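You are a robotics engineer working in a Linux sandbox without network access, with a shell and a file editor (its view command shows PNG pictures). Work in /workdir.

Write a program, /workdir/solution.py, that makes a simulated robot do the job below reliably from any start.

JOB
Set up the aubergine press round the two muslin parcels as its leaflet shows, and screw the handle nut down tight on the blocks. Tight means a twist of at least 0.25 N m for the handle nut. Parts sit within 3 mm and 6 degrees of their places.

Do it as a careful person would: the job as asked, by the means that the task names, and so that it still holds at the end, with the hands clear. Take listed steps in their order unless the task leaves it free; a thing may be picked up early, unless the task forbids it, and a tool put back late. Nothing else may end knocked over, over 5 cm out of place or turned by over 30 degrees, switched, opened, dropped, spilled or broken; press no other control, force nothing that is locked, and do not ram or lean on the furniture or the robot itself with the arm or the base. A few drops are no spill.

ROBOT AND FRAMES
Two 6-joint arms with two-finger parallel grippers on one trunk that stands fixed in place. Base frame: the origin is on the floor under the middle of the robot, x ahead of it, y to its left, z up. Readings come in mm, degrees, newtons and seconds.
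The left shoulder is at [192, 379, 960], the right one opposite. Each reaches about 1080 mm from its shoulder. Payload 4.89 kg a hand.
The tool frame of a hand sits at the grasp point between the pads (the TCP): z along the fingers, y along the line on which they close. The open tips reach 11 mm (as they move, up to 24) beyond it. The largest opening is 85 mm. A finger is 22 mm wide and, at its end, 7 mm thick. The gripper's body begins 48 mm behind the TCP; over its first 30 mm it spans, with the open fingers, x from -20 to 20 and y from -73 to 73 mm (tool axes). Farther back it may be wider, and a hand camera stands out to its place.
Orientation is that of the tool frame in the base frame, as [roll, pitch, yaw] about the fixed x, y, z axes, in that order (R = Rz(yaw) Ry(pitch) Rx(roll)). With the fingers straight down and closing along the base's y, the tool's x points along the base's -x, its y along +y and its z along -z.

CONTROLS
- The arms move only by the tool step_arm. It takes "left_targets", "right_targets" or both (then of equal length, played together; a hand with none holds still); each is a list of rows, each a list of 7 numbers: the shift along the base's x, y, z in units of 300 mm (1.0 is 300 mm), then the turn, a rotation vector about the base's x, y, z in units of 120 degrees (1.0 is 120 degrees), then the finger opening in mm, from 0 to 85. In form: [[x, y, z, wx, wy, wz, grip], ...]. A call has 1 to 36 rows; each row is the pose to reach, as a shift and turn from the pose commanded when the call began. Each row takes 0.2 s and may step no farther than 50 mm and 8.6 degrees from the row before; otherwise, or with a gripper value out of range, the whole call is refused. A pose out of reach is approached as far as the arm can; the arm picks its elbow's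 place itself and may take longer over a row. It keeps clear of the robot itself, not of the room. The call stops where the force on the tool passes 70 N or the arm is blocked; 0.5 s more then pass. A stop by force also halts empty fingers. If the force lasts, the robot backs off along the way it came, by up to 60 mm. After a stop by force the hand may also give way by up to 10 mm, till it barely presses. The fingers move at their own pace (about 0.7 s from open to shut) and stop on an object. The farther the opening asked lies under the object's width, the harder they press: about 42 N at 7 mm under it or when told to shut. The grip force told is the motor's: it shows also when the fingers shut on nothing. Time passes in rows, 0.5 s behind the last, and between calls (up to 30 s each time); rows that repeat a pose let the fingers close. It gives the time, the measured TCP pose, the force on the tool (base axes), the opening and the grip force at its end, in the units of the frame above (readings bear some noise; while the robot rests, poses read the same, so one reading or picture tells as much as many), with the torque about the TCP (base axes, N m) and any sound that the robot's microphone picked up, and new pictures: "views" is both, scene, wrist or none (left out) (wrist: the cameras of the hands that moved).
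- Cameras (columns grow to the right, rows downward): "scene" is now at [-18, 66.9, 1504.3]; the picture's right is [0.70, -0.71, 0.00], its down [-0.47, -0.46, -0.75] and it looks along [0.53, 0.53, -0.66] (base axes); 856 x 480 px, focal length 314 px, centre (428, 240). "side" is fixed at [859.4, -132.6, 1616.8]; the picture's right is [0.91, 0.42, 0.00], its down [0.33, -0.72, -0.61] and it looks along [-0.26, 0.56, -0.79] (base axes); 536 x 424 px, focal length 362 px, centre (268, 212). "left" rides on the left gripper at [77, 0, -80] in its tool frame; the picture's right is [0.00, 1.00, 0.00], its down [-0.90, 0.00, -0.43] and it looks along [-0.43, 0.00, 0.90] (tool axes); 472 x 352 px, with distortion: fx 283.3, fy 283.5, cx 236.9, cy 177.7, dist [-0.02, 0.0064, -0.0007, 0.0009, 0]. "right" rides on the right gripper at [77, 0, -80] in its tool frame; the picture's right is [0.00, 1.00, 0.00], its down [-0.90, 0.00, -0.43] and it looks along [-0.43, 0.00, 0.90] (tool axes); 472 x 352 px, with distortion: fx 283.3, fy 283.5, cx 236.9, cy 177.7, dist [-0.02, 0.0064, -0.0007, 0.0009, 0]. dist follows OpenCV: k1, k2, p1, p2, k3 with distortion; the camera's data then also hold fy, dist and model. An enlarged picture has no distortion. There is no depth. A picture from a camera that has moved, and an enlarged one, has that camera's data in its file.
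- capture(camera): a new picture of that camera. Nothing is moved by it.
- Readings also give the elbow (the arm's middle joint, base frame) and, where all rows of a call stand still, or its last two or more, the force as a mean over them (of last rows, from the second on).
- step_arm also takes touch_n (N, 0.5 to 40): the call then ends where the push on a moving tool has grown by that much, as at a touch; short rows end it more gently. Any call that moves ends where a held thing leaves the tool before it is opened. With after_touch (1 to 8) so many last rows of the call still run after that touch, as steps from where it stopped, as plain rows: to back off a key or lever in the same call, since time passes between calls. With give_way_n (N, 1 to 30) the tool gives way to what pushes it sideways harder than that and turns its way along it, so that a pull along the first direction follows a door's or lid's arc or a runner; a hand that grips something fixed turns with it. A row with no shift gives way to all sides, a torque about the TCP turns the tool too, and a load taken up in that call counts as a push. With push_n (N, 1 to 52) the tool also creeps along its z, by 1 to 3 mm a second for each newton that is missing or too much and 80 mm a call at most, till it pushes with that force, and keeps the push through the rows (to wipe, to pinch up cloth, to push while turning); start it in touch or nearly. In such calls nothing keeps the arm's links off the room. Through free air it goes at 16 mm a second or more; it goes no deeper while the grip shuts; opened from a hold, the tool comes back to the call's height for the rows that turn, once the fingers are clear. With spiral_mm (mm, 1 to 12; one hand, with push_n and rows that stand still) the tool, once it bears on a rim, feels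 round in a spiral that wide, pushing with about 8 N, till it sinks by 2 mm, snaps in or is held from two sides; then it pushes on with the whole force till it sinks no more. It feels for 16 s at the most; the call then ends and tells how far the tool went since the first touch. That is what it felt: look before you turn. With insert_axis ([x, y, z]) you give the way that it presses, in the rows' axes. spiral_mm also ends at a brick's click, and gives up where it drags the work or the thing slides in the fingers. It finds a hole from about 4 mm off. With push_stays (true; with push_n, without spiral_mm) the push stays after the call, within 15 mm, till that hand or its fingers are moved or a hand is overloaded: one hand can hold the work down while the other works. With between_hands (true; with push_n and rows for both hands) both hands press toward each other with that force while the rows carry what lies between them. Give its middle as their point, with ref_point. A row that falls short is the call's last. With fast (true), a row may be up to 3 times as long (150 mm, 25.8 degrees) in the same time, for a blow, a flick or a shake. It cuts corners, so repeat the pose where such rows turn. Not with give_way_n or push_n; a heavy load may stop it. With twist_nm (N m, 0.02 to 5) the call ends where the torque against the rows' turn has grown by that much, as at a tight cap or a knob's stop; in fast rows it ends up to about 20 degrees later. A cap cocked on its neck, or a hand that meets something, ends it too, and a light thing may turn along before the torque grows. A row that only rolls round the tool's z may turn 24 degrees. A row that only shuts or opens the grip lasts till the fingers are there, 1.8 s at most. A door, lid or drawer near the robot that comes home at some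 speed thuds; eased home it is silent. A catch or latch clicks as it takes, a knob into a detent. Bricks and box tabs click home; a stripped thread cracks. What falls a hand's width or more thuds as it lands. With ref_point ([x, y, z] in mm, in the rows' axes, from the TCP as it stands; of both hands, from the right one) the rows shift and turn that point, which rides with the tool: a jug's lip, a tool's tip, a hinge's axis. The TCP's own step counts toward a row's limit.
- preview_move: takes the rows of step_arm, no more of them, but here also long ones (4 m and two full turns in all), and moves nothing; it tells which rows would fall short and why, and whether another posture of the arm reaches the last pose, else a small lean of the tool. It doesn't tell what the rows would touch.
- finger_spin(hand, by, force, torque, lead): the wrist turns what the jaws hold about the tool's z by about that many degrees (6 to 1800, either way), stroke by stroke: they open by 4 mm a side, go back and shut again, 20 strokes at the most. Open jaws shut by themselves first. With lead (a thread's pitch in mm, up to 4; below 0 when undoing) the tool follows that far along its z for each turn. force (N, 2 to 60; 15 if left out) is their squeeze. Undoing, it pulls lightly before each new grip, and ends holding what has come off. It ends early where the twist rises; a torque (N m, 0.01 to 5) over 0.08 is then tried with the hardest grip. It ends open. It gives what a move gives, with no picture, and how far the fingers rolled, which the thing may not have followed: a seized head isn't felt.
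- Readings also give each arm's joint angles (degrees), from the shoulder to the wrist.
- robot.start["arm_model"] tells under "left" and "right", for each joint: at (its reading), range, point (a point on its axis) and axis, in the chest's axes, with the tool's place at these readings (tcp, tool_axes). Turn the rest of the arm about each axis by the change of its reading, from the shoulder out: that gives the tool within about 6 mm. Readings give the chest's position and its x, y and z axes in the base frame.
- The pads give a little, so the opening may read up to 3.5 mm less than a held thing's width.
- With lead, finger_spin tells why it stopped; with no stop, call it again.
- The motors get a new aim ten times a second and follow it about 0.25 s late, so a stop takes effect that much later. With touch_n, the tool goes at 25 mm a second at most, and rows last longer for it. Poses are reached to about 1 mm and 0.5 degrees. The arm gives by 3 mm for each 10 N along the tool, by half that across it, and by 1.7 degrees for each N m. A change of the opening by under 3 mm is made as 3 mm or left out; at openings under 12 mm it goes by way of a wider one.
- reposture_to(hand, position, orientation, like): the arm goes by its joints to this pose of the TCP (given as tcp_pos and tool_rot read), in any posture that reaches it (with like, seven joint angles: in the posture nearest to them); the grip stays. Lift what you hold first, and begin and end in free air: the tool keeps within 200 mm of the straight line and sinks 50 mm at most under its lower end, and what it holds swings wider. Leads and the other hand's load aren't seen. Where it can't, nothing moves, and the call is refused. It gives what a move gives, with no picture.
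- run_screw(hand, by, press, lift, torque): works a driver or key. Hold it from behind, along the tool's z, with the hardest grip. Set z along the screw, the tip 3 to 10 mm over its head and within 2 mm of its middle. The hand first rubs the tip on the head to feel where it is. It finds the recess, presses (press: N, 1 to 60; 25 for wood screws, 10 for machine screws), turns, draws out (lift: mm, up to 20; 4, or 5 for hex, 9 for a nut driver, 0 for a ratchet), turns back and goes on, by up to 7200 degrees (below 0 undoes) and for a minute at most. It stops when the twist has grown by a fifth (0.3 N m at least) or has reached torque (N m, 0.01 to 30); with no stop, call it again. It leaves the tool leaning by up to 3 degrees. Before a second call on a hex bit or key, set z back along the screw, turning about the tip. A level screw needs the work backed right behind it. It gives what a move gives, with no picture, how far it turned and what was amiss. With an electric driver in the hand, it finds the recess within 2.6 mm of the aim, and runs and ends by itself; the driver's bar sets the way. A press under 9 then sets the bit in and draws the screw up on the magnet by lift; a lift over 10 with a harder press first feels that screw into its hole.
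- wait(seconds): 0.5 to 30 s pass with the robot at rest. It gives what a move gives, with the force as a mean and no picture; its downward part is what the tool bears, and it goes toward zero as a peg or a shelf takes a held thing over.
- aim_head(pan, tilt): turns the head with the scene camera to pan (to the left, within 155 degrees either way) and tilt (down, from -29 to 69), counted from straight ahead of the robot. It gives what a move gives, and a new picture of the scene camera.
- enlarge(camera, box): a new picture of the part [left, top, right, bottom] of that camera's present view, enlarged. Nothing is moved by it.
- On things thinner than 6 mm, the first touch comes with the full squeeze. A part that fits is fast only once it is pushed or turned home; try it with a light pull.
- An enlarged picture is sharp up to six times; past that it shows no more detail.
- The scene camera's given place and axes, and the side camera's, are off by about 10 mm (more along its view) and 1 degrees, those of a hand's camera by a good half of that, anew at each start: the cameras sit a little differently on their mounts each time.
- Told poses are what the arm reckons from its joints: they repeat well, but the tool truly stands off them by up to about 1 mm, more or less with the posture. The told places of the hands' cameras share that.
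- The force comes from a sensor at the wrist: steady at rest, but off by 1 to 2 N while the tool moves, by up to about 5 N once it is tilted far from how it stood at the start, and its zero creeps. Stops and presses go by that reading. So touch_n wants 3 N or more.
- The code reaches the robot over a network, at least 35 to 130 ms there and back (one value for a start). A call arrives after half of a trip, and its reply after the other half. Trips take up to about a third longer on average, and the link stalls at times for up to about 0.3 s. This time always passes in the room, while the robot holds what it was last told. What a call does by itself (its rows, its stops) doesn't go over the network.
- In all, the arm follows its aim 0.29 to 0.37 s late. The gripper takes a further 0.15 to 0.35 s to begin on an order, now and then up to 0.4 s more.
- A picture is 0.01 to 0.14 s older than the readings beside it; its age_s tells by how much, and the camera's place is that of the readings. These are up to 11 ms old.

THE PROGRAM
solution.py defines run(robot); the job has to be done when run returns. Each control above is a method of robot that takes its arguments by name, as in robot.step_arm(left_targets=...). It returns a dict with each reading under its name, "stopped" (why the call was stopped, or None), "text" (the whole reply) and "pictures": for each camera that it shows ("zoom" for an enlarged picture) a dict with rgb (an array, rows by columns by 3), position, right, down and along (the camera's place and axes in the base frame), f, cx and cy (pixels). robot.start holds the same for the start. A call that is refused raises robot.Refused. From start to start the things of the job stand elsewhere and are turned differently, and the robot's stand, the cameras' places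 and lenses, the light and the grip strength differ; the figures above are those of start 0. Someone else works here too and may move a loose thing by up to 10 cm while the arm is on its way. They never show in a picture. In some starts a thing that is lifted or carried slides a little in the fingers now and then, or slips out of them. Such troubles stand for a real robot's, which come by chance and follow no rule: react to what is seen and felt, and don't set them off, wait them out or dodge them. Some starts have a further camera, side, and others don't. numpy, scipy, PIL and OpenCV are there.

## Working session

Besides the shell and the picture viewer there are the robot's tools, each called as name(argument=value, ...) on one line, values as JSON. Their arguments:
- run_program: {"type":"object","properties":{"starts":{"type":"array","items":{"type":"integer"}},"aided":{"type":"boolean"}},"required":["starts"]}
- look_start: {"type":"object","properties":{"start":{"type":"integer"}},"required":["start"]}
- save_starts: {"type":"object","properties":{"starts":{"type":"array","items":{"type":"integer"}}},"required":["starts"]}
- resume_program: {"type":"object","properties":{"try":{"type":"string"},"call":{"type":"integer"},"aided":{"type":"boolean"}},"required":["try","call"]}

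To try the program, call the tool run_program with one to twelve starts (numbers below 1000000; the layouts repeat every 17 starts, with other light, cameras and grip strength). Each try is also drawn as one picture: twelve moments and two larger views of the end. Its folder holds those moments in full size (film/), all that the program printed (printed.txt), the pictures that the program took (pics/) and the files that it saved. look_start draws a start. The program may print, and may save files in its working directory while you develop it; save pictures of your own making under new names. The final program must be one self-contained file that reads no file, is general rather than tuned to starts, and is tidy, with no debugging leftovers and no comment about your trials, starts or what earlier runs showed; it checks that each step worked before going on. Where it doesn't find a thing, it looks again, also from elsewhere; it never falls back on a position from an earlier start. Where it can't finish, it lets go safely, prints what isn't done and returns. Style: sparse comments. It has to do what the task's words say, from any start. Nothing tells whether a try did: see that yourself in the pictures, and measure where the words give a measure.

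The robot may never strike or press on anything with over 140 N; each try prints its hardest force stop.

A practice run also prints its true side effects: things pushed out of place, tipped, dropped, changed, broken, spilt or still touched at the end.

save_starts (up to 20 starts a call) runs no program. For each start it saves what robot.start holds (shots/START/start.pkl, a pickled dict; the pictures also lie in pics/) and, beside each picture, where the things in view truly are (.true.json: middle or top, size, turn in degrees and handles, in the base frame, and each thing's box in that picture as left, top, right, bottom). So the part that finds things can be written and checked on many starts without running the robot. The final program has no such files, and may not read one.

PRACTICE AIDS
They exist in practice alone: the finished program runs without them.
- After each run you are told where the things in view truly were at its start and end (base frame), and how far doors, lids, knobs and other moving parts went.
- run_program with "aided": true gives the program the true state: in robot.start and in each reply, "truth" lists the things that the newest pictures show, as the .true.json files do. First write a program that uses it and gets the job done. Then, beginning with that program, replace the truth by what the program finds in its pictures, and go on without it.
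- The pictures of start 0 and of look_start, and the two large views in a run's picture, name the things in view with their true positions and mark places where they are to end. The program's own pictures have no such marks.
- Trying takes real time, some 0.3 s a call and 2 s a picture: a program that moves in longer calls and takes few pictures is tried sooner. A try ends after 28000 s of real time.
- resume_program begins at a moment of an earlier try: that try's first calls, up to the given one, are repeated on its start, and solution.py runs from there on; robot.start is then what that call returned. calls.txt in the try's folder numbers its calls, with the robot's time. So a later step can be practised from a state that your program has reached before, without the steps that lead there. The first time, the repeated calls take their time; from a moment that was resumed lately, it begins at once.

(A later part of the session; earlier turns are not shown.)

```bash
cd /workdir; sed -n 1,420p src/f_job.py
```

```text
# ---------------------------------------------------------------- the bench

class Bench:
    """Knows where things are, and looks for them."""

    def __init__(self, robot):
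        self.robot = robot
        self.arms = [Arm(robot, name) for name in HANDS]
        self.pan = self.frame = None
        self.fixtures, self.trays, self.loose, self.built = [], {}, [], {}
        self.views, self.homes, self.refuted, self.searched = [], [], [], False

    def things(self, *without):
        return [body for body in (self.pan, *self.loose, *self.built.values()) if body and body not in without]

    def obstacles(self, *without):
        return [*self.things(*without), *self.fixtures, *self.trays.values()]

    def missing(self, shape):
        return KIT[shape].count - sum(body.shape is shape for body in self.things())

    def in_press(self, body):
        return body.heights[0] > TRAY + 3 and norm((body.middle - self.pan.middle)[:2]) < 90

    @property
    def ready(self):
        return [arm for arm in self.arms if arm.calibrated]

    def parking(self, arm):
        """A pose near an arm's shoulder, as far from the pan as the room allows."""
        places = [at(*arm.shoulder[:2], 1080, bearing) @ shift(470) @ DOWN for bearing in range(-25, 26, 5)]
        places = [place for place in places if arm.clearance(place, self.fixtures, 85) > 25] or places
        pan = np.zeros(3) if self.pan is None else self.pan.middle
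        return max(places, key=lambda p: arm.side * np.cross(pan - arm.shoulder, p[:3, 3] - arm.shoulder)[2])

    def park(self, arm):
        place, other = self.parking(arm), self.arms[arm is self.arms[0]]
        if norm((place - arm.pose)[:3, 3]) > 60:
            arm.travel(place, self.obstacles() + other.bulk)
        other.neighbour = [Body(PARKED_ARM, arm.pose)]

    def employ(self, arm):
        for other in self.arms:
            if other is not arm:
                self.park(other)

    def head_views(self):
        yield View(self.robot.start["pictures"]["scene"])
        for arm in self.arms:
            self.park(arm)
        for pan in (0, 40, -40):
            yield View(self.robot.aim_head(pan=pan, tilt=40)["pictures"]["scene"])
        if "side" in self.robot.start["pictures"]:
            yield View(self.robot.capture(camera="side")["pictures"]["side"])

    def find_press(self, first=0):
        for view in islice(self.head_views(), first, None):
            centre = spot_pan(view, (750, 0), 750)
            table = None if centre is None else spot_table(view, centre)
            if table is not None:
                self.pan, self.frame = Body(PAN, at(*centre, TABLE)), table
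                for arm in self.arms:
                    arm.table = table
                # Till the leaflet is measured, the arms keep out of all the room that it might take.
                self.fixtures = [Body(ROOM, table)] + [Body(LEAFLET, table @ shift(x, 185)) for x in (-60, 60)]
                return
        raise Trouble("the pan on its table isn't in sight")

    def calibrate(self, arm):
        """Finds the hand camera's mount and the pan from six views of it."""
        poses = []
        for distance, *aim in ((250, 0, 0), (330, 10, 22), (330, 10, -22), (250, 0, 0), (380, -14, 0), (300, 14, 0)):
            options = arm.viewpoints(self.pan.pose[:3, 3] + 25 * UP, distance, self.obstacles(), aim)
            options = [p for p in options if (p @ CAMERA)[2, 2] < -0.72]
            if options:
                poses.append(max(options, key=lambda p: -0.01 * lean(p) + min(
                    [2.0] + [norm(p[:3, :3] - q[:3, :3]) for q in poses])))
        if len(poses) < 5:
            return
        self.employ(arm)
        sightings = []
        for pose in 3 * sorted(poses, key=lambda p: arm.posture(p).roll):
            arm.travel(pose, self.obstacles(), opening=85)
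            view = arm.look(apply(self.pan.pose, prism(arc(115), 0, 30)))
            pan = sight_pan(view, self.pan.pose[:2, 3])
            if pan is None:
                centre = spot_pan(arm.look(), self.pan.pose[:2, 3], 250)
                self.pan.pose = self.pan.pose if centre is None else at(*centre, TABLE)
                continue
            self.pan.pose = at(*pan.pose[:2, 3], TABLE)
            sightings = [*sightings, (view, pan)][-len(poses):]
            result = solve_mount(sightings) if len(sightings) == len(poses) else None
            if result is not None:
                (arm.mount, self.pan.pose), arm.cast, arm.calibrated = result, table_colour(sightings), True
                log("cal", arm.name, untwist(arm.mount), self.pan)
                return

    def views_of(self, spot, points=None):
        """Three views of a spot on the table from different sides, enlarged to the points if there are any."""
        target, views = np.r_[spot[:2], TABLE + 50], []
        arm = min(self.ready, key=lambda a: norm(a.shoulder - target))
        self.employ(arm)
        options = (arm.viewpoints(target, 400, self.obstacles(), (8, 0))
                   or arm.viewpoints(target, 520, self.obstacles(), (8, 0)))
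        outward = np.sign(apply(inv(self.frame), target)[0]) or 1
        for x, y in ((-95, -160), (105, -90), (5, 80))[:len(options)]:
            eye, now = target + self.frame[:3, :3] @ (outward * x, y, 0), arm.posture(arm.pose, 5)
            costs = [norm((p @ CAMERA)[:2, 3] - eye[:2]) + 0.4 * abs(arm.posture(p).roll - (now.roll if now else 0))
                     for p in options]
            arm.travel(options.pop(np.argmin(costs)), self.obstacles(), opening=85)
            views.append(arm.look(points))
        if points is None:
            self.views = (self.views + views)[-9:]
        return views

    def on_table(self, body, views):
        x, y, _ = apply(inv(self.frame), body.middle)
        showing = sum(view.shows(body.middle[None], self.fixtures)[0] for view in views)
        return abs(x) < HALF_WIDTH and y > -FRONT - 15 and showing > 1 and min(map(body.gap, self.fixtures)) > -10

    def resting(self, views, spot, shapes, fallen):
        """Candidates for the missing parts of these shapes that rest level round a spot."""
        for shape in filter(self.missing, shapes):
            for rest in KIT[shape].rests[:None if fallen else 1]:
                for body in search(shape, views, spot, 280, rest=rest, count=KIT[shape].count + 3):
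                    if self.on_table(body, views):
                        fit(body, views, on_level(body, height=3), windows=(3, 2, 1.5))
                        merit = likeness(body, views) / KIT[shape].sure
                        settle(body, views, self.things())
                        yield merit, body

    def borne(self, body):
        """Whether the table or other things lie under a body on all sides of its middle."""
        points = apply(body.pose, body.shape.points)
        touching = np.any([points[:, 2] < TRAY + 14] + [other.distance(points) < 8 for other in self.obstacles()], 0)
        return ((points[touching] - body.middle)[:, :2] @ arc(1, 8).T > -6).any(0).all()

    def slanted(self, views, spot, half):
        """Candidates for the missing parts that lie anyhow round a spot."""
        for shape in filter(self.missing, KIT):
            for body in tumble(shape, views, spot, half, self.obstacles()):
                fit(body, views, anyhow(body), self.things(), (3, 2, 1.5))
                if self.on_table(body, views) and self.borne(body):
                    yield likeness(body, views, self.things()) / max(KIT[shape].sure, 0.36), body

    def examine(self, body):
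        """Measures a candidate from close by, at whatever slant it lies; None if it isn't there."""
        views = self.views_of(body.middle, body.middle + prism(arc(body.shape.radius + 12), 0, 0))
        others = self.things()
        if len(views) < 2:
            return None
        tries = [Body(body.shape, body.pose), *tumble(body.shape, views, body.middle, 80, self.obstacles())]
        tries = [other for other in tries if norm(other.middle - body.middle) < 45]
        sure, seen = best_fit(tries, views, anyhow, others)
        held, level = best_fit([Body(body.shape, body.pose)], views, lambda b: on_level(b, height=1), others)
        log("examine", body, held, seen, sure, likeness(seen, views, others), view=views[0], bodies=[seen])
        seen = level if held > sure - 0.04 else seen
        if seen.shape is PARCEL:
            turn_right_side_up(seen, views)
        sure = np.median([support(seen, [view], others) for view in views])
        if sure > 0.6 and likeness(seen, views, others) > KIT[body.shape].sure and self.distinct(seen, views):
            return seen
        return None

    def distinct(self, body, views):
        """Whether a candidate is more than a known part that lies at its place or in line with it."""
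        core = apply(body.pose, body.shape.core)
        shares = [view.shows(2 * core - view.pose[:3, 3], self.loose).mean() for view in views]
        return body.overlap(self.things()) < 0.25 and (not views or np.median(shares) > 0.3)

    def adopt(self, candidates, views=()):
        """Takes the best candidates for loose parts; with the views that they come from, only after a close look."""
        misses = 0
        for merit, body in sorted(candidates, key=lambda candidate: -candidate[0]):
            doubted = sum(norm(body.middle - spot) < 30 for spot in self.refuted) > 1
            if merit > 1 and self.missing(body.shape) and self.distinct(body, views) and not doubted:
                seen = self.examine(body) if views else body
                if seen is not None:
                    self.loose.append(seen)
                    log("found", seen, merit)
                else:
                    self.refuted.append(body.middle)
                    misses += 1
                    if misses == 2:
                        return

    def survey(self):
        spots = apply(self.frame, [(-265, 25, 0), (265, 25, 0)])
        sights = [self.views_of(spot) for spot in spots]
        leaflet = spot_leaflet(self.views, self.frame) if self.views else None
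        log("leaflet", None if leaflet is None else untwist(inv(self.frame) @ leaflet)[[0, 1, 5]])
        if leaflet is not None:
            self.fixtures[1:] = [Body(LEAFLET, leaflet)]
        self.find_trays(self.views)
        for spot, views, shapes in zip(spots, sights, ((STAVE, HOOP), (PARCEL, BOARD, BLOCK, NUT))):
            for fallen in (False, True) if views else ():
                self.adopt(self.resting(views, spot, shapes, fallen))
        self.homes = [Body(b.shape, b.pose) for b in self.loose if b.shape is not STAVE and lean(b.pose) < 5]

    def find_trays(self, views):
        for shape, x in zip(TRAYS, (-265, 265)):
            near = self.trays[shape].pose if shape in self.trays else self.frame @ shift(x, 25)
            showing = [view for view in views if view.frames(apply(near, shape.edges[:, :3])).mean() > 0.65]
            tray = spot_tray(shape, showing, near, self.things()) if len(showing) > 1 else None
            if tray is not None:
                log("tray", untwist(inv(near) @ tray.pose)[[0, 1, 5]], support(tray, showing, self.things()))
                self.trays[shape] = tray

    def look_round(self, spot):
        """Looks afresh at everything round a spot."""
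        views = self.views_of(spot)
        if not views:
            return
        self.find_trays(views)
        if norm((self.pan.middle - spot)[:2]) < 180:
            self.find_pan(views)
            self.review()
        for body in [body for body in self.loose if not self.in_press(body)]:
            corners, others = apply(body.pose, body.shape.corners), self.obstacles(body)
            showing = [v for v in views if v.frames(corners).all() and v.shows(corners, others).mean() > 0.6]
            near = norm((body.middle - spot)[:2]) < 230
            if near and len(showing) > 1 and support(body, showing, self.things(body)) < 0.4:
                self.loose.remove(body)
                log("gone", body)
        self.adopt(self.resting(views, spot, KIT, True), views)
        self.adopt(self.slanted(views, spot, 210), views)

    def seek(self, near):
        """Searches the table, from near a spot outward, until no part is missing."""
        spots = apply(self.frame, [(-265, 25, 0), (265, 25, 0), (0, -40, 0), (-330, 200, 0), (330, 200, 0),
                                   (-450, -40, 0), (450, -40, 0)])
        for spot in sorted(spots, key=lambda spot: norm((spot - near)[:2])):
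            if any(map(self.missing, KIT)) and not self.searched:
                self.look_round(spot)
        self.searched = any(map(self.missing, KIT))

    def find_pan(self, views):
        def merit(pan):
            built = [Body(b.shape, pan.pose @ inv(self.pan.pose) @ b.pose) for b in self.built.values()]
            fit(pan, views, on_level(pan), built, (3, 2, 1.5, 1))
            spout = np.mean([is_red(v, apply(pan.pose, SPOUT)) for v in views])
            return support(pan, views, built) + 0.1 * spout
        guesses = [self.pan, *search(PAN, views, self.pan.middle, 150, TABLE, count=2)]
        pans = [Body(PAN, guess.pose @ turn(z=yaw)) for guess in guesses for yaw in range(0, 360, 45)]
        best, pan = max(((merit(pan), pan) for pan in pans), key=lambda option: option[0])
        log("find_pan", pan, best, view=views[0], bodies=[pan])
        if best > 0.45:
            self.move_press(pan.pose)

    def move_press(self, pose):
        for body in list(filter(self.in_press, self.things(self.pan))):
            body.pose = pose @ inv(self.pan.pose) @ body.pose
        self.pan.pose = pose

    def measure_pan(self, views, held=()):
        """Measures the pan's place anew; False if too little of it shows there."""
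        others = [*filter(self.in_press, self.things(self.pan)), *held]
        tries = [Body(PAN, shift(*offset) @ self.pan.pose) for offset in [(0, 0), *arc(3.5, 6)]]
        sure, pan = best_fit(tries, views, lambda body: on_level(body, 2, 1), others, (2, 1.5, 1, 0.8), 0.25)
        log("pan", untwist(inv(self.pan.pose) @ pan.pose)[[0, 1, 5]], sure, view=views[0], bodies=[pan] + others)
        if sure < 0.45:
            return False
        self.move_press(pan.pose)
        return True

    def check_press(self, view, held=()):
        """Makes sure of the press's place; where little of the pan shows, the parts in it vouch for it."""
        if not self.measure_pan([view], held):
            if sum(support(body, [view], [*self.things(body), *held]) > 0.6 for body in self.built.values()) < 2:
                raise Lost(self.pan)

    def measure_hoop(self, views):
        if HOOP_STEP in self.built:
            hoop, place = self.built[HOOP_STEP], self.places(HOOP_STEP)[0]
            tries = [Body(HOOP, shift(*offset) @ place) for offset in [(0, 0), *arc(4, 6)]]
            others = [body for body in self.things(hoop) if body.shape is not STAVE]
            sure, seen = best_fit(tries, views, lambda body: on_level(body, yaw=1, height=0.3, tilt=0.5), others)
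            hoop.pose = seen.pose if sure > 0.65 else hoop.pose
            log("skew", self.skew, sure)

    @property
    def skew(self):
        """How far the hoop is off the pan's middle, as it is when the staves lean."""
        return (self.built.get(HOOP_STEP, self.pan).pose - self.pan.pose)[:2, 3]

    @property
    def front(self):
        """The step of the parcel on the robot's side of the pan."""
        return int(self.pan.pose[:3, 1] @ self.pan.middle > 0)

    def places(self, k):
        """Step k's places; till the staves go in, the front parcel may wait farther out."""
        places = [self.pan.pose @ place for place in STEPS[k].places]
        if k == self.front and len(self.built) <= 2:
            places += [places[0] @ shift(y=share * FINGER_ROOM) for share in (0.5, 1)]
        return places

    def outward(self, k):
        """How far a parcel stands outside its place."""
        return (inv(self.places(k)[0]) @ self.built[k].pose @ shift(*PARCEL.middle))[1, 3] - PARCEL.middle[1]

    def sight_in_press(self, shape, views):
        """Forgets the parts of a shape in the press, and gives those that the views show there.

        While a part is missing it may hide others, so those already set are kept.
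        """
        doubted = self.loose if any(map(self.missing, KIT)) else self.things()
        known = [body for body in doubted if body.shape is shape and self.in_press(body)]
        self.built = {k: body for k, body in self.built.items() if body not in known}
        self.loose = [body for body in self.loose if body not in known]
        places = [self.places(k)[0] for k, step in enumerate(STEPS) if step.shape is shape]
        tries = [Body(shape, pose) for pose in places + [body.pose for body in known]]
        tries += search(shape, views, self.pan.middle, 110, places[0][2, 3], count=KIT[shape].count + 1)
        ranked, found = [], []
        for body in tries:
            others = self.things() + [other for other in known if other.gap(body) > -1]
            fit(body, views, on_level(body, height=1, tilt=1), others, (3, 2, 1.5, 1))
            merit = likeness(body, views, others)
            expected = any(norm(body.middle - other.middle) < 4 for other in known)
            if merit > 0.22 and expected or merit > 0.36 and support(body, views, others) > 0.55:
                ranked.append((merit, body))
        for merit, body in sorted(ranked, key=lambda option: -option[0]):
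            if all(body.gap(other) > -1 for other in found + self.things() if other.shape is shape):
                log("  in press", body, merit, *misfit(body, [min((p for k, s in enumerate(STEPS) if s.shape is shape for p in self.places(k)), key=lambda p: norm(p - body.pose))]))
                found.append(body)
        return found[:self.missing(shape)]

    def review(self):
        """Works out afresh which of the topmost parts sit in their places; those that sit wrong count as loose."""
        views = self.views_of(self.pan.middle, apply(self.pan.pose, prism(arc(95), 0, 150)))
        first = min(k for k in range(len(STEPS) + 1) if k not in self.built)
        if len(views) < 2:
            return
        self.measure_pan(views)
        self.measure_hoop(views)
        if first == len(STEPS):
            return
        shape, found = STEPS[first].shape, self.sight_in_press(STEPS[first].shape, views)
        if first and not found:
            shape, found = STEPS[first - 1].shape, self.sight_in_press(STEPS[first - 1].shape, views)
        self.loose += found
        for body, k in product(found, [k for k, step in enumerate(STEPS) if step.shape is shape]):
            places = self.places(k)
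            error = disorder(body, places)
            if error < 1 or error < 1.5 and not best_plan(self.ready, body, places, self.obstacles(body), Counter()):
                self.loose.remove(body)
                self.built[k] = body
        log("review", len(self.built), len(self.loose), view=views[0], bodies=found)
        self.adopt(self.slanted(views, self.pan.middle, 120), views)

    def bare(self, points, views):
        """How much of the table under the points the views show bare."""
        table, other = bare_table(points * (1, 1, 0) + TABLE * UP, views, self.things())
        return table.sum() / max(table.sum() + other.sum(), 1)

    def press_moves(self):
        """Shifts that take the press to a free place on the bare table."""
        views, moves = self.views_of(self.pan.middle), []
        others = [body for body in self.loose + self.fixtures if not self.in_press(body)]
        for x, y in product(range(-60, 61, 15), range(-150, 81, 10)) if views else ():
            move = shift(*self.frame[:3, :3] @ (x, y, 0))
            pan = Body(PAN, move @ self.pan.pose)
            if (apply(inv(self.frame), pan.middle)[1] > 110 - FRONT and min(map(pan.gap, others)) > 8
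                    and self.bare(apply(pan.pose, prism(arc(98), 0, 0)), views) > 0.93):
                moves.append(move)
        return moves

    def open_places(self, shape, reach):
        """Places with so much room: on the bare table near the pan, on a tray, or where such a part stood."""
        def roomy(grid, room):
            free = np.min([body.distance(grid) for body in self.obstacles()], axis=0) > room
            return sorted(grid[free, :2], key=lambda p: norm(p - self.pan.middle[:2]) + 0.3 * norm(p))

        def bare(spot):
            points = np.vstack([prism(arc(r, 10) + spot, TABLE, TABLE) for r in (reach / 2, reach)])
            plain, other = bare_table(points, self.views, self.things())
            return (plain > 0).all() and other.sum() < 0.08 * plain.sum()

        table = ground(self.pan.middle, 240, 20, TABLE + 10).reshape(-1, 3)
        spots = [(*spot, TABLE) for spot in roomy(table, reach + 15) if bare(spot)]
        floors = [apply(tray.pose, ground((0, 0), 100, 10, 10).reshape(-1, 3)) for tray in self.trays.values()]
        spots += [(*spot, TRAY) for spot in (roomy(np.vstack(floors), reach) if floors else ())]
        places = []
        for spot in spots:
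            if all(norm(np.subtract(spot, place)) > 45 for place in places):
                places.append(spot)
        return places[:10] + [(*home.middle[:2], home.heights[0]) for home in self.homes if home.shape is shape]

    def stops(self, shape, *without):
        """Poses in which a part can stand upright for a while."""
        places = self.open_places(shape, norm((shape.corners - shape.middle)[:, :2], axis=1).max() + 12)
        poses = [at(*place, yaw) @ shift(*-shape.middle[:2]) for place in places for yaw in range(0, 360, 30)]
        return [pose for pose in poses if min(map(Body(shape, pose).gap, self.obstacles(*without))) > 4]


# ---------------------------------------------------------------- the job

# The fingers may slip round the hub before the first aim is reached; all lie well over the 0.25 N m asked.
TWIST_AIMS = 0.46, 0.40, 0.37, 0.35, 0.33


class Job(Bench):
    def __init__(self, robot):
        super().__init__(robot)
        self.surveyed = self.tight = False
        self.doubts, self.shunned = [], Counter()
        self.pulls = self.pushes = self.nudges = 0

    def goals(self, k):
        """The poses of step k's part.

        A parcel's leave a finger's room beside the other parcel, a block's run through the boards' seats.
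        """
        shape, places = STEPS[k]
        if shape is PARCEL and 1 - k in self.built:
            room = np.clip(FINGER_ROOM - self.outward(1 - k), 0, FINGER_ROOM + 1 if k == self.front else 1)
            places = [places[0] @ shift(y=room)]
        if shape is BLOCK:
```

```bash
cd /workdir; sed -n 420,983p src/f_job.py | head -300
```

```text
        if shape is BLOCK:
            seats = [apply(inv(self.pan.pose) @ board.pose, [(x, 24.6, 0) for x in (-SEAT_OFFSET, SEAT_OFFSET)])
                     for board in self.built.values() if board.shape is BOARD]
            a, b = (pair[abs(pair[:, 0] - places[0][0, 3]).argmin()] for pair in seats)
            places = [at((a[0] + b[0]) / 2, 0, places[0][2, 3], heading(a - b) + yaw) for yaw in (-90, 90)]
        return [raised(self.pan.pose @ place, KIT[shape].entry.drop) for place in places]

    def options(self, k):
        """The parts for step k with their direct plans: fallen ones first, then those that leave the easiest ones."""
        shape, goals = STEPS[k].shape, self.goals(k)
        bodies = [body for body in self.loose if body.shape is shape]
        later = [j for j, step in enumerate(STEPS) if step.shape is shape and j != k and j not in self.built]
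        taking = [strains(self.ready, shape, twins(body)).min(0) for body in bodies]
        setting = [strains(self.ready, shape, self.goals(j)).min(0) for j in later]
        costs = np.array([[min((a + b).min(), 10) for b in setting] for a in taking]).reshape(len(bodies), len(later))
        options = []
        for i, body in enumerate(bodies):
            rest = np.delete(costs, i, 0)
            plan = best_plan(self.ready, body, goals, self.hindrances(body), self.shunned)
            cost = rest[linear_sum_assignment(rest)].sum() + (plan.cost if plan else 14)
            options.append(((upright(body), cost), body, plan))
        return [option[1:] for option in sorted(options, key=lambda option: option[0])]

    def hindrances(self, body):
        """What the hand must keep clear of with this part; the hoop is let go just above the staves."""
        return self.obstacles(body, *(b for b in self.built.values() if body.shape is HOOP and b.shape is STAVE))

    def set_part(self, k):
        """Sets step k's part, or brings one to where it can be set from."""
        shape = STEPS[k].shape
        if all(body.shape is not shape for body in self.loose):
            self.seek(self.pan.middle)
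        options = self.options(k)
        for body, direct in options:
            plan = direct or relay_plan(self.ready, body, self.stops(shape, body), self.goals(k),
                                        self.hindrances(body), self.shunned)
            if plan is not None:
                log("plan", k, plan.body, plan.arm.name, lean(plan.grasp.pose), plan.grasp.width, plan.opening, plan.cost, "direct" if direct else "RELAY %s" % plan.goal[:2, 3])
                self.shunned[plan.arm, id(plan.grasp)] += 1
                self.take(plan)
                return self.deliver(plan, k if direct else None)
            if not upright(body) and self.rescue(body, k):
                return
        self.doubts.append(self.pan.middle)
        jammed = any(self.in_press(body) and not upright(body) for body in self.loose)
        if jammed or not any(self.rescue(body, k) for body, _ in options if upright(body)):
            self.doubts += [body.middle for body, _ in options[:2]]
            if options and not upright(options[0][0]):
                self.stir(options[0][0])
            self.loose = [body for body in self.loose if upright(body) or body.shape is not shape]
            self.refuted.clear()
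            self.start_afresh()
            raise DeadEnd(f"no {shape.name} can be brought to its place")

    def start_afresh(self):
        self.shunned.clear()
        self.searched = False

    def rescue(self, body, k):
        """Gets a fallen part to step k's place, or upright, or at least into the open; False if there is no way."""
        others = self.obstacles(body)
        spots = apply(self.frame, list(product(range(-240, 241, 80), (-110, -30), (120, 200))))
        direct = passing_plans(self.ready, body, self.goals(k), spots, others, self.shunned)
        plans = direct or passing_plans(self.ready, body, self.stops(body.shape, body), spots, others, self.shunned)
        first, second = plans or (next(rescues(self.ready, body, others, self.shunned), None), None)
        if first is None:
            return body.heights[0] < TRAY + 10 and (self.draw_out(body) or self.make_room(body))
        log("rescue", body, body.pose[2, 2], first.arm.name, lean(body.pose @ first.grasp.pose), first.grasp.width, first.opening, *([] if second is None else ["PASS", bool(direct), second.start[:3, 3], lean(second.start @ second.grasp.pose), second.grasp.width, second.goal[:3, 3]]))
        self.take(first)
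        if second is None:
            self.put_aside(first.arm)
        else:
            self.pass_on(first.arm, second)
            self.deliver(second, k if direct else None)
        return True

    def deliver(self, plan, k):
        """Brings the held part to the plan's goal: step k's place, or else a stop."""
        if k is None:
            self.set_down(plan.arm, plan.goal)
        else:
            self.put(plan.arm, k, plan.goal)

    def pass_on(self, giver, plan):
        """Hands the held part to the other arm."""
        taker, grasp = plan.arm, plan.grasp
        giver.travel(plan.start @ inv(giver.load.pose), self.obstacles())
        taker.travel(giver.held.pose @ grasp.pose @ shift(z=-PASS_BACK), self.obstacles() + giver.bulk, plan.opening)
        self.check_hold(giver, giver.look(self.around_load(giver)))
        grip = giver.held.pose @ grasp.pose
        taker.move(grip @ shift(z=-PASS_BACK), grip, length=5, touch_n=6)
        arrived = norm((taker.pose - grip)[:3, 3]) < 4
        if arrived:
            taker.grip(grasp.width - 8)
        log("pass", untwist(inv(grip) @ taker.pose), taker.width, taker.force, taker.stopped, view=taker.look(), bodies=[giver.held])
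        passed = arrived and taker.gripping and abs(taker.width + 0.5 - grasp.width) < 3
        if passed:
            taker.load, taker.slid, giver.load = Body(giver.load.shape, inv(taker.pose) @ giver.held.pose), 0.0, None
        idle = giver if passed else taker
        idle.grip(giver.width + 8 if passed else plan.opening)
        idle.move(idle.pose @ shift(z=-PASS_BACK), length=10)
        self.park(idle)
        if not passed:
            raise Trouble(f"the {giver.load.shape.name} can't be handed over")

    def draw_out(self, body):
        """Slides a part to where it can be pinched; False if there is no way."""
        others = self.obstacles(body)

        def merit(move):
            moved = Body(body.shape, shift(*move) @ body.pose)
            edge = apply(inv(self.frame), moved.middle)[1] + FRONT - 60
            bare = self.bare(apply(moved.pose, body.shape.core), self.views) if body.heights[0] < TRAY - 2 else 0
            return (min(moved.gap(other, 50) for other in others) + 8 * min(edge, 0) + 120 * bare - norm(move) / 10
                    - 20 * self.shunned[patch(body.pose), tuple(move)])

        def frees(move):
            return any(rescues(self.ready, Body(body.shape, shift(*move) @ body.pose), others, Counter()))

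        return self.drag(body, filter(frees, sorted(slides(body, others), key=merit, reverse=True)))

    def stir(self, body):
        """Nudges a part that no hand can take: toward the spindle at first, then another way each time."""
        bearing = heading(self.pan.middle - body.middle) + 135 * self.nudges
        self.nudges += 1
        self.drag(body, arc(14, 8, bearing, bearing + 315))

    def drag(self, body, moves, slack=3.0):
        """Makes the first of the moves that a hand can, with its shut fingertips on the part's top; False if none."""
        drag = next(drags(self.ready, body, moves, self.obstacles(body)), None)
        if drag is None:
            return False
        arm, pose, move = drag
        self.shunned[patch(body.pose), tuple(move)] += 1
        self.employ(arm)
        arm.travel(raised(pose, 40), self.obstacles(), opening=0)
        self.loose = [other for other in self.loose if other is not body]
        self.doubts.append(body.middle + np.r_[move, 0] / 2)
        arm.lower(raised(pose, -5), 40, slow=14, touch=4)
        log("draw", body, move, arm.name, lean(pose), (arm.pose - pose)[:3, 3], arm.force, arm.stopped)
        pressed = raised(arm.pose, -2.5)
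        arm.move(pressed, shift(*move * (1 + slack / norm(move))) @ pressed, length=4, touch_n=20)
        log("drawn", (arm.pose - pose)[:3, 3], arm.force, arm.stopped)
        arm.rise(60)
        return True

    def make_room(self, body):
        """Takes the press a little away from a part beside it; False if that gains nothing."""
        def gap(move):
            return Body(PAN, move @ self.pan.pose).gap(body, 100)

        if gap(np.eye(4)) > 60:
            return False
        moves = [move for move in self.press_moves() if self.bend_over(move @ self.pan.pose) > 30]
        move = max(moves, key=gap, default=np.eye(4))
        if gap(move) < gap(np.eye(4)) + 25 or not self.carry_press(move):
            return False
        self.doubts.insert(0, body.middle)
        return True

    def take(self, plan):
        arm, body, grasp = plan.arm, plan.body, plan.grasp
        body.pose, others = plan.start, self.things(body)

        def look(*offsets):
            view, before = arm.look(apply(body.pose, body.shape.corners)), body.middle
            tries = [Body(body.shape, shift(*offset) @ body.pose) for offset in ((0, 0), *offsets)]
            sure, seen = best_fit(tries, [view], on_level, others, (3, 2, 1.5, 1, 1))
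            body.pose = seen.pose
            log("look", body, body.middle - before, sure, view=view, bodies=[body])
            return sure, norm(body.middle - before)

        def give_up():
            arm.rise(60)
            self.loose.remove(body)
            raise Lost(body)

        self.shunned[patch(body.pose @ grasp.pose)] += 1
        self.employ(arm)
        arm.travel(approach(body, body.pose @ grasp.pose, grasp.width), self.obstacles(), plan.opening)
        first, _ = look(*arc(4, 4))
        if first < (0.45 if body.shape is PARCEL and not upright(body) else 0.6):
            give_up()
        target = body.pose @ grasp.pose
        deeper = 1.0 if body.shape is BOARD else 0.0
        arm.lower(raised(target, -deeper), (arm.pose - target)[2, 3] - 10, way=way_up(target))
        log("down", untwist(inv(target) @ arm.pose), arm.force, arm.stopped)
        if upright(body):
            deep = (arm.pose - target)[2, 3] < (2.5 if body.shape in (BOARD, HOOP) else 5)
        else:
            if arm.stopped:
                arm.rise(1)
            deep = bite(body, arm.pose, grasp.width) > 0.45 * bite(body, target, grasp.width)
            log("bite", bite(body, arm.pose, grasp.width), bite(body, target, grasp.width))
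        second, moved = look()
        if second < 0.6 * first or moved > 3 or not deep:
            give_up()
        arm.grip(grasp.width - 8)
        log("grip", arm.width, arm.squeeze, arm.force)
        if not arm.gripping or abs(arm.width + 0.5 - grasp.width) > 3:
            arm.grip(plan.opening)
            give_up()
        self.loose.remove(body)
        arm.load, arm.slid = Body(body.shape, inv(arm.pose) @ body.pose), 0.0
        arm.rise(60)
        self.check_hold(arm, arm.look(self.around_load(arm)))

    def around_load(self, arm):
        corners = apply(arm.held.pose, arm.load.shape.corners)
        return np.vstack([corners, corners - 10 * UP])

    def check_hold(self, arm, view, others=()):
        """Measures how the part lies in the fingers now, and whether it has slid down in them."""
        if not arm.gripping:
            raise Trouble(f"the {arm.load.shape.name} slipped out")
        body = arm.held
        pose = slipped(body, arm.pose, view, np.arange(-arm.slid, 26 - arm.slid, 1.3), others)
        body.pose = body.pose if pose is None else pose
        rolled = [Body(PARCEL, body.pose @ turn(z=yaw)) for yaw in (-9, -6, -3, 3, 6, 9) if body.shape is PARCEL]
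        leeway = {body: (0.2, 0.3)} if pose is None else {}
        _, body = best_fit([body, *rolled], [view], lambda b: in_fingers(b, arm.pose, *leeway.get(b, (1, 1))),
                           others, (2, 1.5, 1, 0.8), 0.08)
        arm.slid = max(0.0, arm.slid + (arm.held.middle - body.middle)[2])
        log("hold", untwist(inv(arm.held.pose) @ body.pose), support(body, [view], others), arm.width, np.array(slipped.info[0]), *slipped.info[1:], *["SLID"] * (pose is not None), view=view, bodies=[body])
        arm.load.pose = inv(arm.pose) @ body.pose

    def let_go(self, arm):
        body = arm.held
        arm.grip(arm.width + RELEASE)
        arm.load = None
        arm.rise(60)
        return body

    def set_down(self, arm, goal, anyhow=False):
        """Stands the held part on the table or a tray; anyhow lets it go at whatever height it touches."""
        arm.travel(raised(goal @ inv(arm.load.pose), 55), self.obstacles())
        self.check_hold(arm, arm.look(self.around_load(arm)))
        arm.lower(raised(goal @ inv(arm.load.pose), -8 - arm.slid), 50, slow=20, touch=5)
        log("set_down", untwist(inv(goal) @ arm.held.pose), arm.force, arm.stopped)
        height = arm.held.pose[2, 3] - goal[2, 3]
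        if not arm.gripping or height > 7 and not anyhow:
            raise Trouble("the part didn't come down on the table")
        body = self.let_go(arm)
        body.pose = shift(*(body.pose - goal)[:2, 3]) @ goal
        if abs(height) < 3 and goal[2, 2] > 0.999:
            self.loose.append(body)
        else:
            self.doubts.append(body.middle)

    def look_at_press(self, arm, clear=True):
        """Checks the pan and, while it hangs clear of its seat, the held part."""
        view = arm.look(np.vstack([apply(self.pan.pose, prism(arc(95), 0, 30)), self.around_load(arm)]))
        if clear or not arm.gripping:
            self.check_hold(arm, view, self.things())
        self.check_press(view, held=[arm.held])
        return view

    def put(self, arm, k, goal):
        """Seats the held part as step k asks and lets go of it."""
        shape, entry, place = STEPS[k].shape, KIT[STEPS[k].shape].entry, inv(self.pan.pose) @ goal
        outward = self.pan.pose[:3, :2] @ apply(place, shape.middle)[:2]
        outward *= entry.outward / max(norm(outward), 1)

        def target():
            return self.pan.pose @ place @ inv(arm.load.pose)

        hovers = [shift(*outward * share) @ raised(target(), entry.hover) for share in (1, 0.7, 0.4, 0.2)]
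        arm.travel(next((pose for pose in hovers if arm.posture(pose, 14.0)), hovers[-1]), self.obstacles())
        for attempt in range(3):
            self.look_at_press(arm)
            if arm.clearance(target(), self.obstacles(), arm.width + 3) < -2:
                raise Trouble(f"the {shape.name} lies badly in the fingers")
            deeper = 0 if entry.drop else 2.5 + arm.slid
            arm.lower(raised(target(), -deeper), entry.straight, 18 if shape in (STAVE, NUT) else 8)
            log("set", untwist(inv(target()) @ arm.pose), arm.force, arm.torque, arm.stopped)
            if attempt and shape in (STAVE, NUT) and arm.gripping and (arm.pose - target())[2, 3] > entry.sag:
                arm.feel_in()
                log("spiral", untwist(inv(target()) @ arm.pose), arm.force, arm.stopped)
            if entry.drop and arm.stopped:
                arm.rise(0.8)
            view, body = self.look_at_press(arm, False), arm.held
            height = misfit(body, [self.pan.pose @ place])[0][2]
            down = height < entry.sag + 1.8 * attempt * (shape is BLOCK)
            if down and not entry.drop:
                body.pose = raised(body.pose, -height)
                if shape is not STAVE:
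                    fit(body, [view], on_level(body, 0.5, 0.5), self.things(), (2, 1.5, 1, 0.8))
                arm.load.pose = inv(arm.pose) @ body.pose
            offset, angle = misfit(body, [self.pan.pose @ place])
            log("seat", offset, angle, "height", height, support(body, [view], self.things()), view=view, bodies=[body])
            if down and (shape is STAVE or norm(offset[:2]) < 1.5 + 0.4 * attempt and angle < 3.5):
                self.built[k] = Body(shape, raised(self.let_go(arm).pose, -entry.drop))
                return self.inspect(arm, k)
            if arm.slid > 5 and not down:
                break
            arm.rise(6 if down else 12)
        raise Trouble(f"the {shape.name} doesn't go into its place", self.pan.middle)

    def inspect(self, arm, k):
        """Checks the part just set, and the others of its kind."""
```

```bash
cd /workdir; sed -n 720,983p src/f_job.py
```

```text
        view, right = arm.look(apply(self.pan.pose, prism(arc(90), 0, 110))), True
        self.check_press(view)
        for j, body in self.built.items():
            if body.shape is STEPS[k].shape:
                goals, others = self.places(j), self.things(body)
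                poses = [body.pose, min(goals, key=lambda goal: norm(goal - body.pose))]
                poses += [body.pose @ turn(z=yaw) for yaw in (-4, 4) if body.shape is PARCEL]
                tries = [Body(body.shape, pose) for pose in poses]
                sure, seen = best_fit(tries, [view], lambda b: on_level(b, yaw=2, height=0.3, tilt=0.5), others)
                log("placed" if j == k else "  other", j, *misfit(seen, goals), sure, *["WRONG"][:int(disorder(seen, goals) > 1)], view=view if j == k else None, bodies=[seen])
                if j == k or sure > 0.7:
                    body.pose = seen.pose
                    right = right and sure > 0.5 and disorder(seen, goals) < 1
        self.measure_hoop([view])
        if not right:
            raise Trouble(f"a {STEPS[k].shape.name} seems to sit wrong", self.pan.middle)
        self.start_afresh()

    def push_in(self, k):
        """Slides a parcel into its place, across the room that was left for a finger."""
        def pushing(gap):
            return self.places(k)[0] @ shift(y=gap) @ PUSH

        self.pushes += 1
        arm = min(self.ready, key=lambda a: strain(a, pushing(13), 70))
        self.employ(arm)
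        arm.travel(raised(pushing(13), 70), self.obstacles(), opening=0)
        self.check_press(arm.look(apply(self.pan.pose, prism(arc(95), 0, 55))))
        arm.lower(pushing(13), 70)
        if not arm.stopped:
            arm.move(pushing(0), length=2, rest=2, touch_n=8)
            log("pushed", self.outward(k), untwist(inv(pushing(0)) @ arm.pose), arm.force, arm.stopped)
            self.built[k].pose = self.built[k].pose @ shift(y=-self.outward(k))
            arm.move(pushing(8), length=4)
        arm.rise(70)
        outlooks = [raised(self.places(k)[0] @ grasp.pose, 60) for grasp in KIT[PARCEL].grasps if grasp.cost < 2]
        arm.travel(min(outlooks, key=lambda pose: strain(arm, pose, 0)), self.obstacles(), opening=40)
        self.inspect(arm, k)

    def bend_over(self, pan):
        """How far the better arm's elbow is still bent with its hand over the spindle."""
        postures = [arm.posture(pan @ at(0, 0, NUT_START + 28, yaw) @ HUB_GRASP.pose, 1.0)
                    for arm in self.ready for yaw in (0, 180)]
        return max((posture.bend for posture in postures if posture), default=0)

    def fetch_press(self):
        """Brings the press within the arms' reach."""
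        move = max(self.press_moves(), default=None,
                   key=lambda move: min(self.bend_over(move @ self.pan.pose), 38) - norm(move[:2, 3]) / 20)
        if move is None or not self.carry_press(move):
            raise Trouble("the press is out of reach")

    def carry_press(self, move):
        """Lifts the press by its spindle and shifts it; False if no hand gets there."""
        plan = best_plan(self.ready, self.pan, [move @ self.pan.pose], self.obstacles(self.pan), self.shunned)
        if plan is None:
            return False
        arm = plan.arm
        self.employ(arm)
        arm.travel(raised(self.pan.pose @ plan.grasp.pose, 50), self.obstacles(), opening=40)
        self.check_press(arm.look(apply(self.pan.pose, prism(arc(95), 0, 100))))
        grip = self.pan.pose @ plan.grasp.pose
        arm.lower(grip, 40)
        arm.grip(3)
        log("fetch", move[:2, 3], arm.width, arm.force, arm.stopped)
        if not arm.gripping or abs(arm.width - plan.grasp.width) > 3:
            arm.grip(40)
            raise Lost(self.pan)
        arm.move(raised(grip, 14), length=4)
        log("lift", arm.width, arm.force, arm.stopped)
        arm.move(move @ raised(grip, 14), length=5, touch_n=15)
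        arm.lower(raised(arm.pose, -20), 20, slow=20, touch=8)
        log("fetched", untwist(inv(move @ grip) @ arm.pose), arm.force, arm.stopped)
        self.move_press(shift(*(arm.pose - grip)[:2, 3]) @ self.pan.pose)
        arm.grip(40)
        arm.rise(50)
        self.doubts.append(self.pan.middle)
        return True

    def grip_nut(self, arm, nut):
        """Takes the hub between the bar's arms, with the wrist wound back."""
        grasp = HUB_GRASP

        def target():
            return at(*self.pan.pose[:2, 3], nut.pose[2, 3], heading(nut.pose[:, 0])) @ grasp.pose

        for _ in range(2):
            posture = arm.posture(raised(target(), 28), 8.0)
            if posture is None or abs(posture.roll + 75) > 92:
                nut.pose = nut.pose @ turn(z=180)
        above, now = raised(target(), 28), arm.posture(arm.pose, 5.0)
        if now and posture and norm((arm.pose - above)[:3, 3]) < 8 and lean(arm.pose) < 2:
            arm.roll(arm.posture(above, 8.0).roll - now.roll)
        else:
            arm.travel(above, self.obstacles(), grasp.width + 13)
        view, others = arm.look(apply(self.pan.pose, prism(arc(90), 0, 150))), self.things(nut)
        self.check_press(view)
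        tries = [Body(NUT, nut.pose @ turn(z=wrap(yaw, 180))) for yaw in range(0, 180, 10)]
        sure, seen = best_fit(tries, [view], lambda body: on_level(body, 1, 5, 1), others, (3, 1.5, 1))
        log("nut", untwist(inv(nut.pose) @ seen.pose), seen.pose[2, 3] - TABLE, sure, view=view, bodies=[seen])
        if sure < 0.4:
            raise Trouble("the nut isn't seen on the spindle")
        nut.pose = seen.pose
        arm.lower(target(), 24, slow=0)
        if arm.pose[2, 3] > target()[2, 3] + 3:
            raise Trouble("the fingers don't get down to the nut's hub")
        arm.grip(grasp.width - 9)
        if not arm.gripping or abs(arm.width - grasp.width) > 3:
            raise Trouble("the fingers have no hold on the nut")

    def pull_tight(self, arm, zero, aim):
        """Turns on in small steps, till the fingers bear on the bar if need be; True once the twist is at the aim."""
        twists = []  #dev
        for _ in range(18):
            arm.play([arm.pose @ turn(z=angle) for angle in (1.5, 3, 3, 3)], twist_nm=0.5)
            twists.append(arm.torque[2] - zero)  #dev
            if arm.torque[2] - zero >= aim or arm.stopped:
                break
        log("tight", np.array(twists), aim, arm.width, arm.stopped)
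        return arm.torque[2] - zero >= aim

    def screw_down(self):
        nut = self.built[len(STEPS) - 1]
        poses = [at(*nut.pose[:3, 3], yaw) @ HUB_GRASP.pose for yaw in (0, 120, 240)]
        arm = min(self.ready, key=lambda a: min(strain(a, pose, 28) for pose in poses) + self.shunned[a, NUT])
        self.shunned[arm, NUT] += 1
        self.employ(arm)
        for _ in range(30):
            self.grip_nut(arm, nut)
            zero, hold, tight = arm.torque[2], inv(arm.pose) @ nut.pose, False
            if not arm.roll(min(180, 115 - arm.posture(arm.pose, 5.0).roll), 15, push_n=4, twist_nm=0.15):
                tight = self.pull_tight(arm, zero, TWIST_AIMS[min(self.pulls, len(TWIST_AIMS) - 1)])
                self.pulls += 1
            nut.pose = arm.pose @ hold
            log("turn", nut.pose[2, 3] - TABLE, arm.force, arm.torque, zero, arm.stopped)
            arm.grip(arm.width + 13)
            arm.rise(28)
            if tight:
                if nut.pose[2, 3] - TABLE > NUT_SEAT + 4:
                    raise Trouble("the nut binds above the blocks")
                self.tight = True
                return
        raise Trouble("the nut doesn't come tight")

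    def free_hand(self, arm):
        """After a trouble: stands what the hand still holds where it is safe, and lifts the hand."""
        arm.read(self.robot.wait(seconds=0.5))
        if arm.load is None:
            arm.grip(max(arm.opening, arm.width + 10))
        elif not arm.gripping:
            self.doubts.append(arm.held.middle)
            arm.load = None
        if arm.pose[2, 3] < TABLE + 230:
            arm.rise(40)
        if arm.load is not None:
            self.put_aside(arm)

    def put_aside(self, arm):
        """Stands the held part in the open, or else lays it there as flat as the hold allows."""
        shape, hold = arm.load.shape, inv(arm.load.pose)

        def fitting(goals):
            return (goal for goal in goals if strain(arm, goal @ hold, 60) < 5
                    and min(map(Body(shape, goal).gap, self.obstacles())) > 4
                    and arm.clearance(goal @ hold, self.obstacles(), min(85, arm.width + RELEASE)) > 0)

        def lying():
            bodies = [Body(shape, turn(z=yaw) @ turn(y=tilt) @ DOWN @ arm.load.pose)
                      for tilt in range(-54, 55, 9) for yaw in range(0, 360, 45)]
            places = np.array(self.open_places(shape, shape.radius + 5))
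            for body, place in product(sorted(bodies, key=lambda b: round(b.middle[2] - b.heights[0])), places):
                yield shift(*place - (*body.middle[:2], body.heights[0])) @ body.pose

        goals = list(fitting(self.stops(shape))) or list(islice(fitting(lying()), 20))
        if not goals:
            raise Trouble(f"there is no place for the {shape.name}")
        tries = self.shunned[arm, "aside"]
        self.shunned[arm, "aside"] += 1
        self.set_down(arm, goals[5 * tries % len(goals)], tries % 2 == 1)

    def advance(self):
        """Does the next thing that is still to do."""
        todo = [k for k in range(len(STEPS)) if k not in self.built]
        if self.frame is None or not self.ready:
            self.find_press(first=int(self.frame is not None))
            for arm in self.arms:
                self.calibrate(arm)
            if not self.ready:
                raise Trouble("no hand camera gets a good look at the pan")
        elif not self.surveyed:
            self.survey()
            self.surveyed = True
            self.seek(self.pan.middle)
        elif self.doubts:
            spot = self.doubts.pop()
            self.look_round(spot)
            if not self.doubts:
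                self.seek(spot)
        elif len(todo) > 2 and self.bend_over(self.pan.pose) < 27:
            self.fetch_press()
        elif 1 - self.front in todo:
            self.set_part(1 - self.front)
        elif sorted(self.built) == [0, 1] and self.outward(self.front) > 1.3 and self.pushes < 5:
            self.push_in(self.front)
        elif norm(self.skew) > 2.4 and self.pushes < 10 and not any(map(self.in_press, self.loose)):
            self.pushes += 1
            self.drag(self.built[HOOP_STEP], [-self.skew], 0.5)
        elif todo:
            self.set_part(todo[0])
        else:
            self.screw_down()

    def work(self):
        """Works until the press is tight or nothing gets it further; gives the last trouble."""
        rounds, trouble = Counter(), None
        while not self.tight and rounds[len(self.built)] < 48 and sum(rounds.values()) < 200:
            rounds[len(self.built)] += 1
            try:
                for arm in self.arms if trouble else ():
                    self.free_hand(arm)
                trouble = None
                checkpoint(self)
                self.advance()
            except (Trouble, self.robot.Refused) as error:
                trouble = error
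                rounds[len(self.built)] += 6 * isinstance(error, DeadEnd)
                log("TROUBLE", str(error)[:200])
                if getattr(error, "spot", None) is not None:
                    self.doubts.append(error.spot)
        return trouble

    def finish(self):
        """Lets go of anything still held, on whatever lies under it, and draws the arms back."""
        for arm in self.arms:
            for action in (self.free_hand, self.put_down_here, self.park):
                try:
                    action(arm)
                except (Trouble, self.robot.Refused) as error:
                    print("While clearing the hands:", error)

    def put_down_here(self, arm):
        if arm.load is not None:
            arm.lower(raised(arm.pose, TABLE - 2 - arm.held.heights[0]), 400, touch=5)
            self.let_go(arm)

    def faults(self):
        """What isn't done."""
        todo = Counter(step.shape.name for k, step in enumerate(STEPS) if k not in self.built)
        faults = [f"{count} x {name} not set" for name, count in todo.items()]
        faults += [f"a {body.shape.name} seems to sit off its place" for k, body in self.built.items()
                   if body.shape is not NUT and disorder(body, self.places(k)) > 1.15]
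        faults += ["the basket leans"] * bool(self.built and norm(self.skew) > 3)
        return faults + ["the nut isn't tight"] * (not self.tight)


def run(robot):
    job = Job(robot)
    trouble = job.work()
    job.finish()
    faults = job.faults()
    if faults:
        print("Not done:", "; ".join(faults) + ".", *([f"The last trouble: {trouble}."] if trouble else []))
    else:
        print("The press is set up and its nut is tight.")
```

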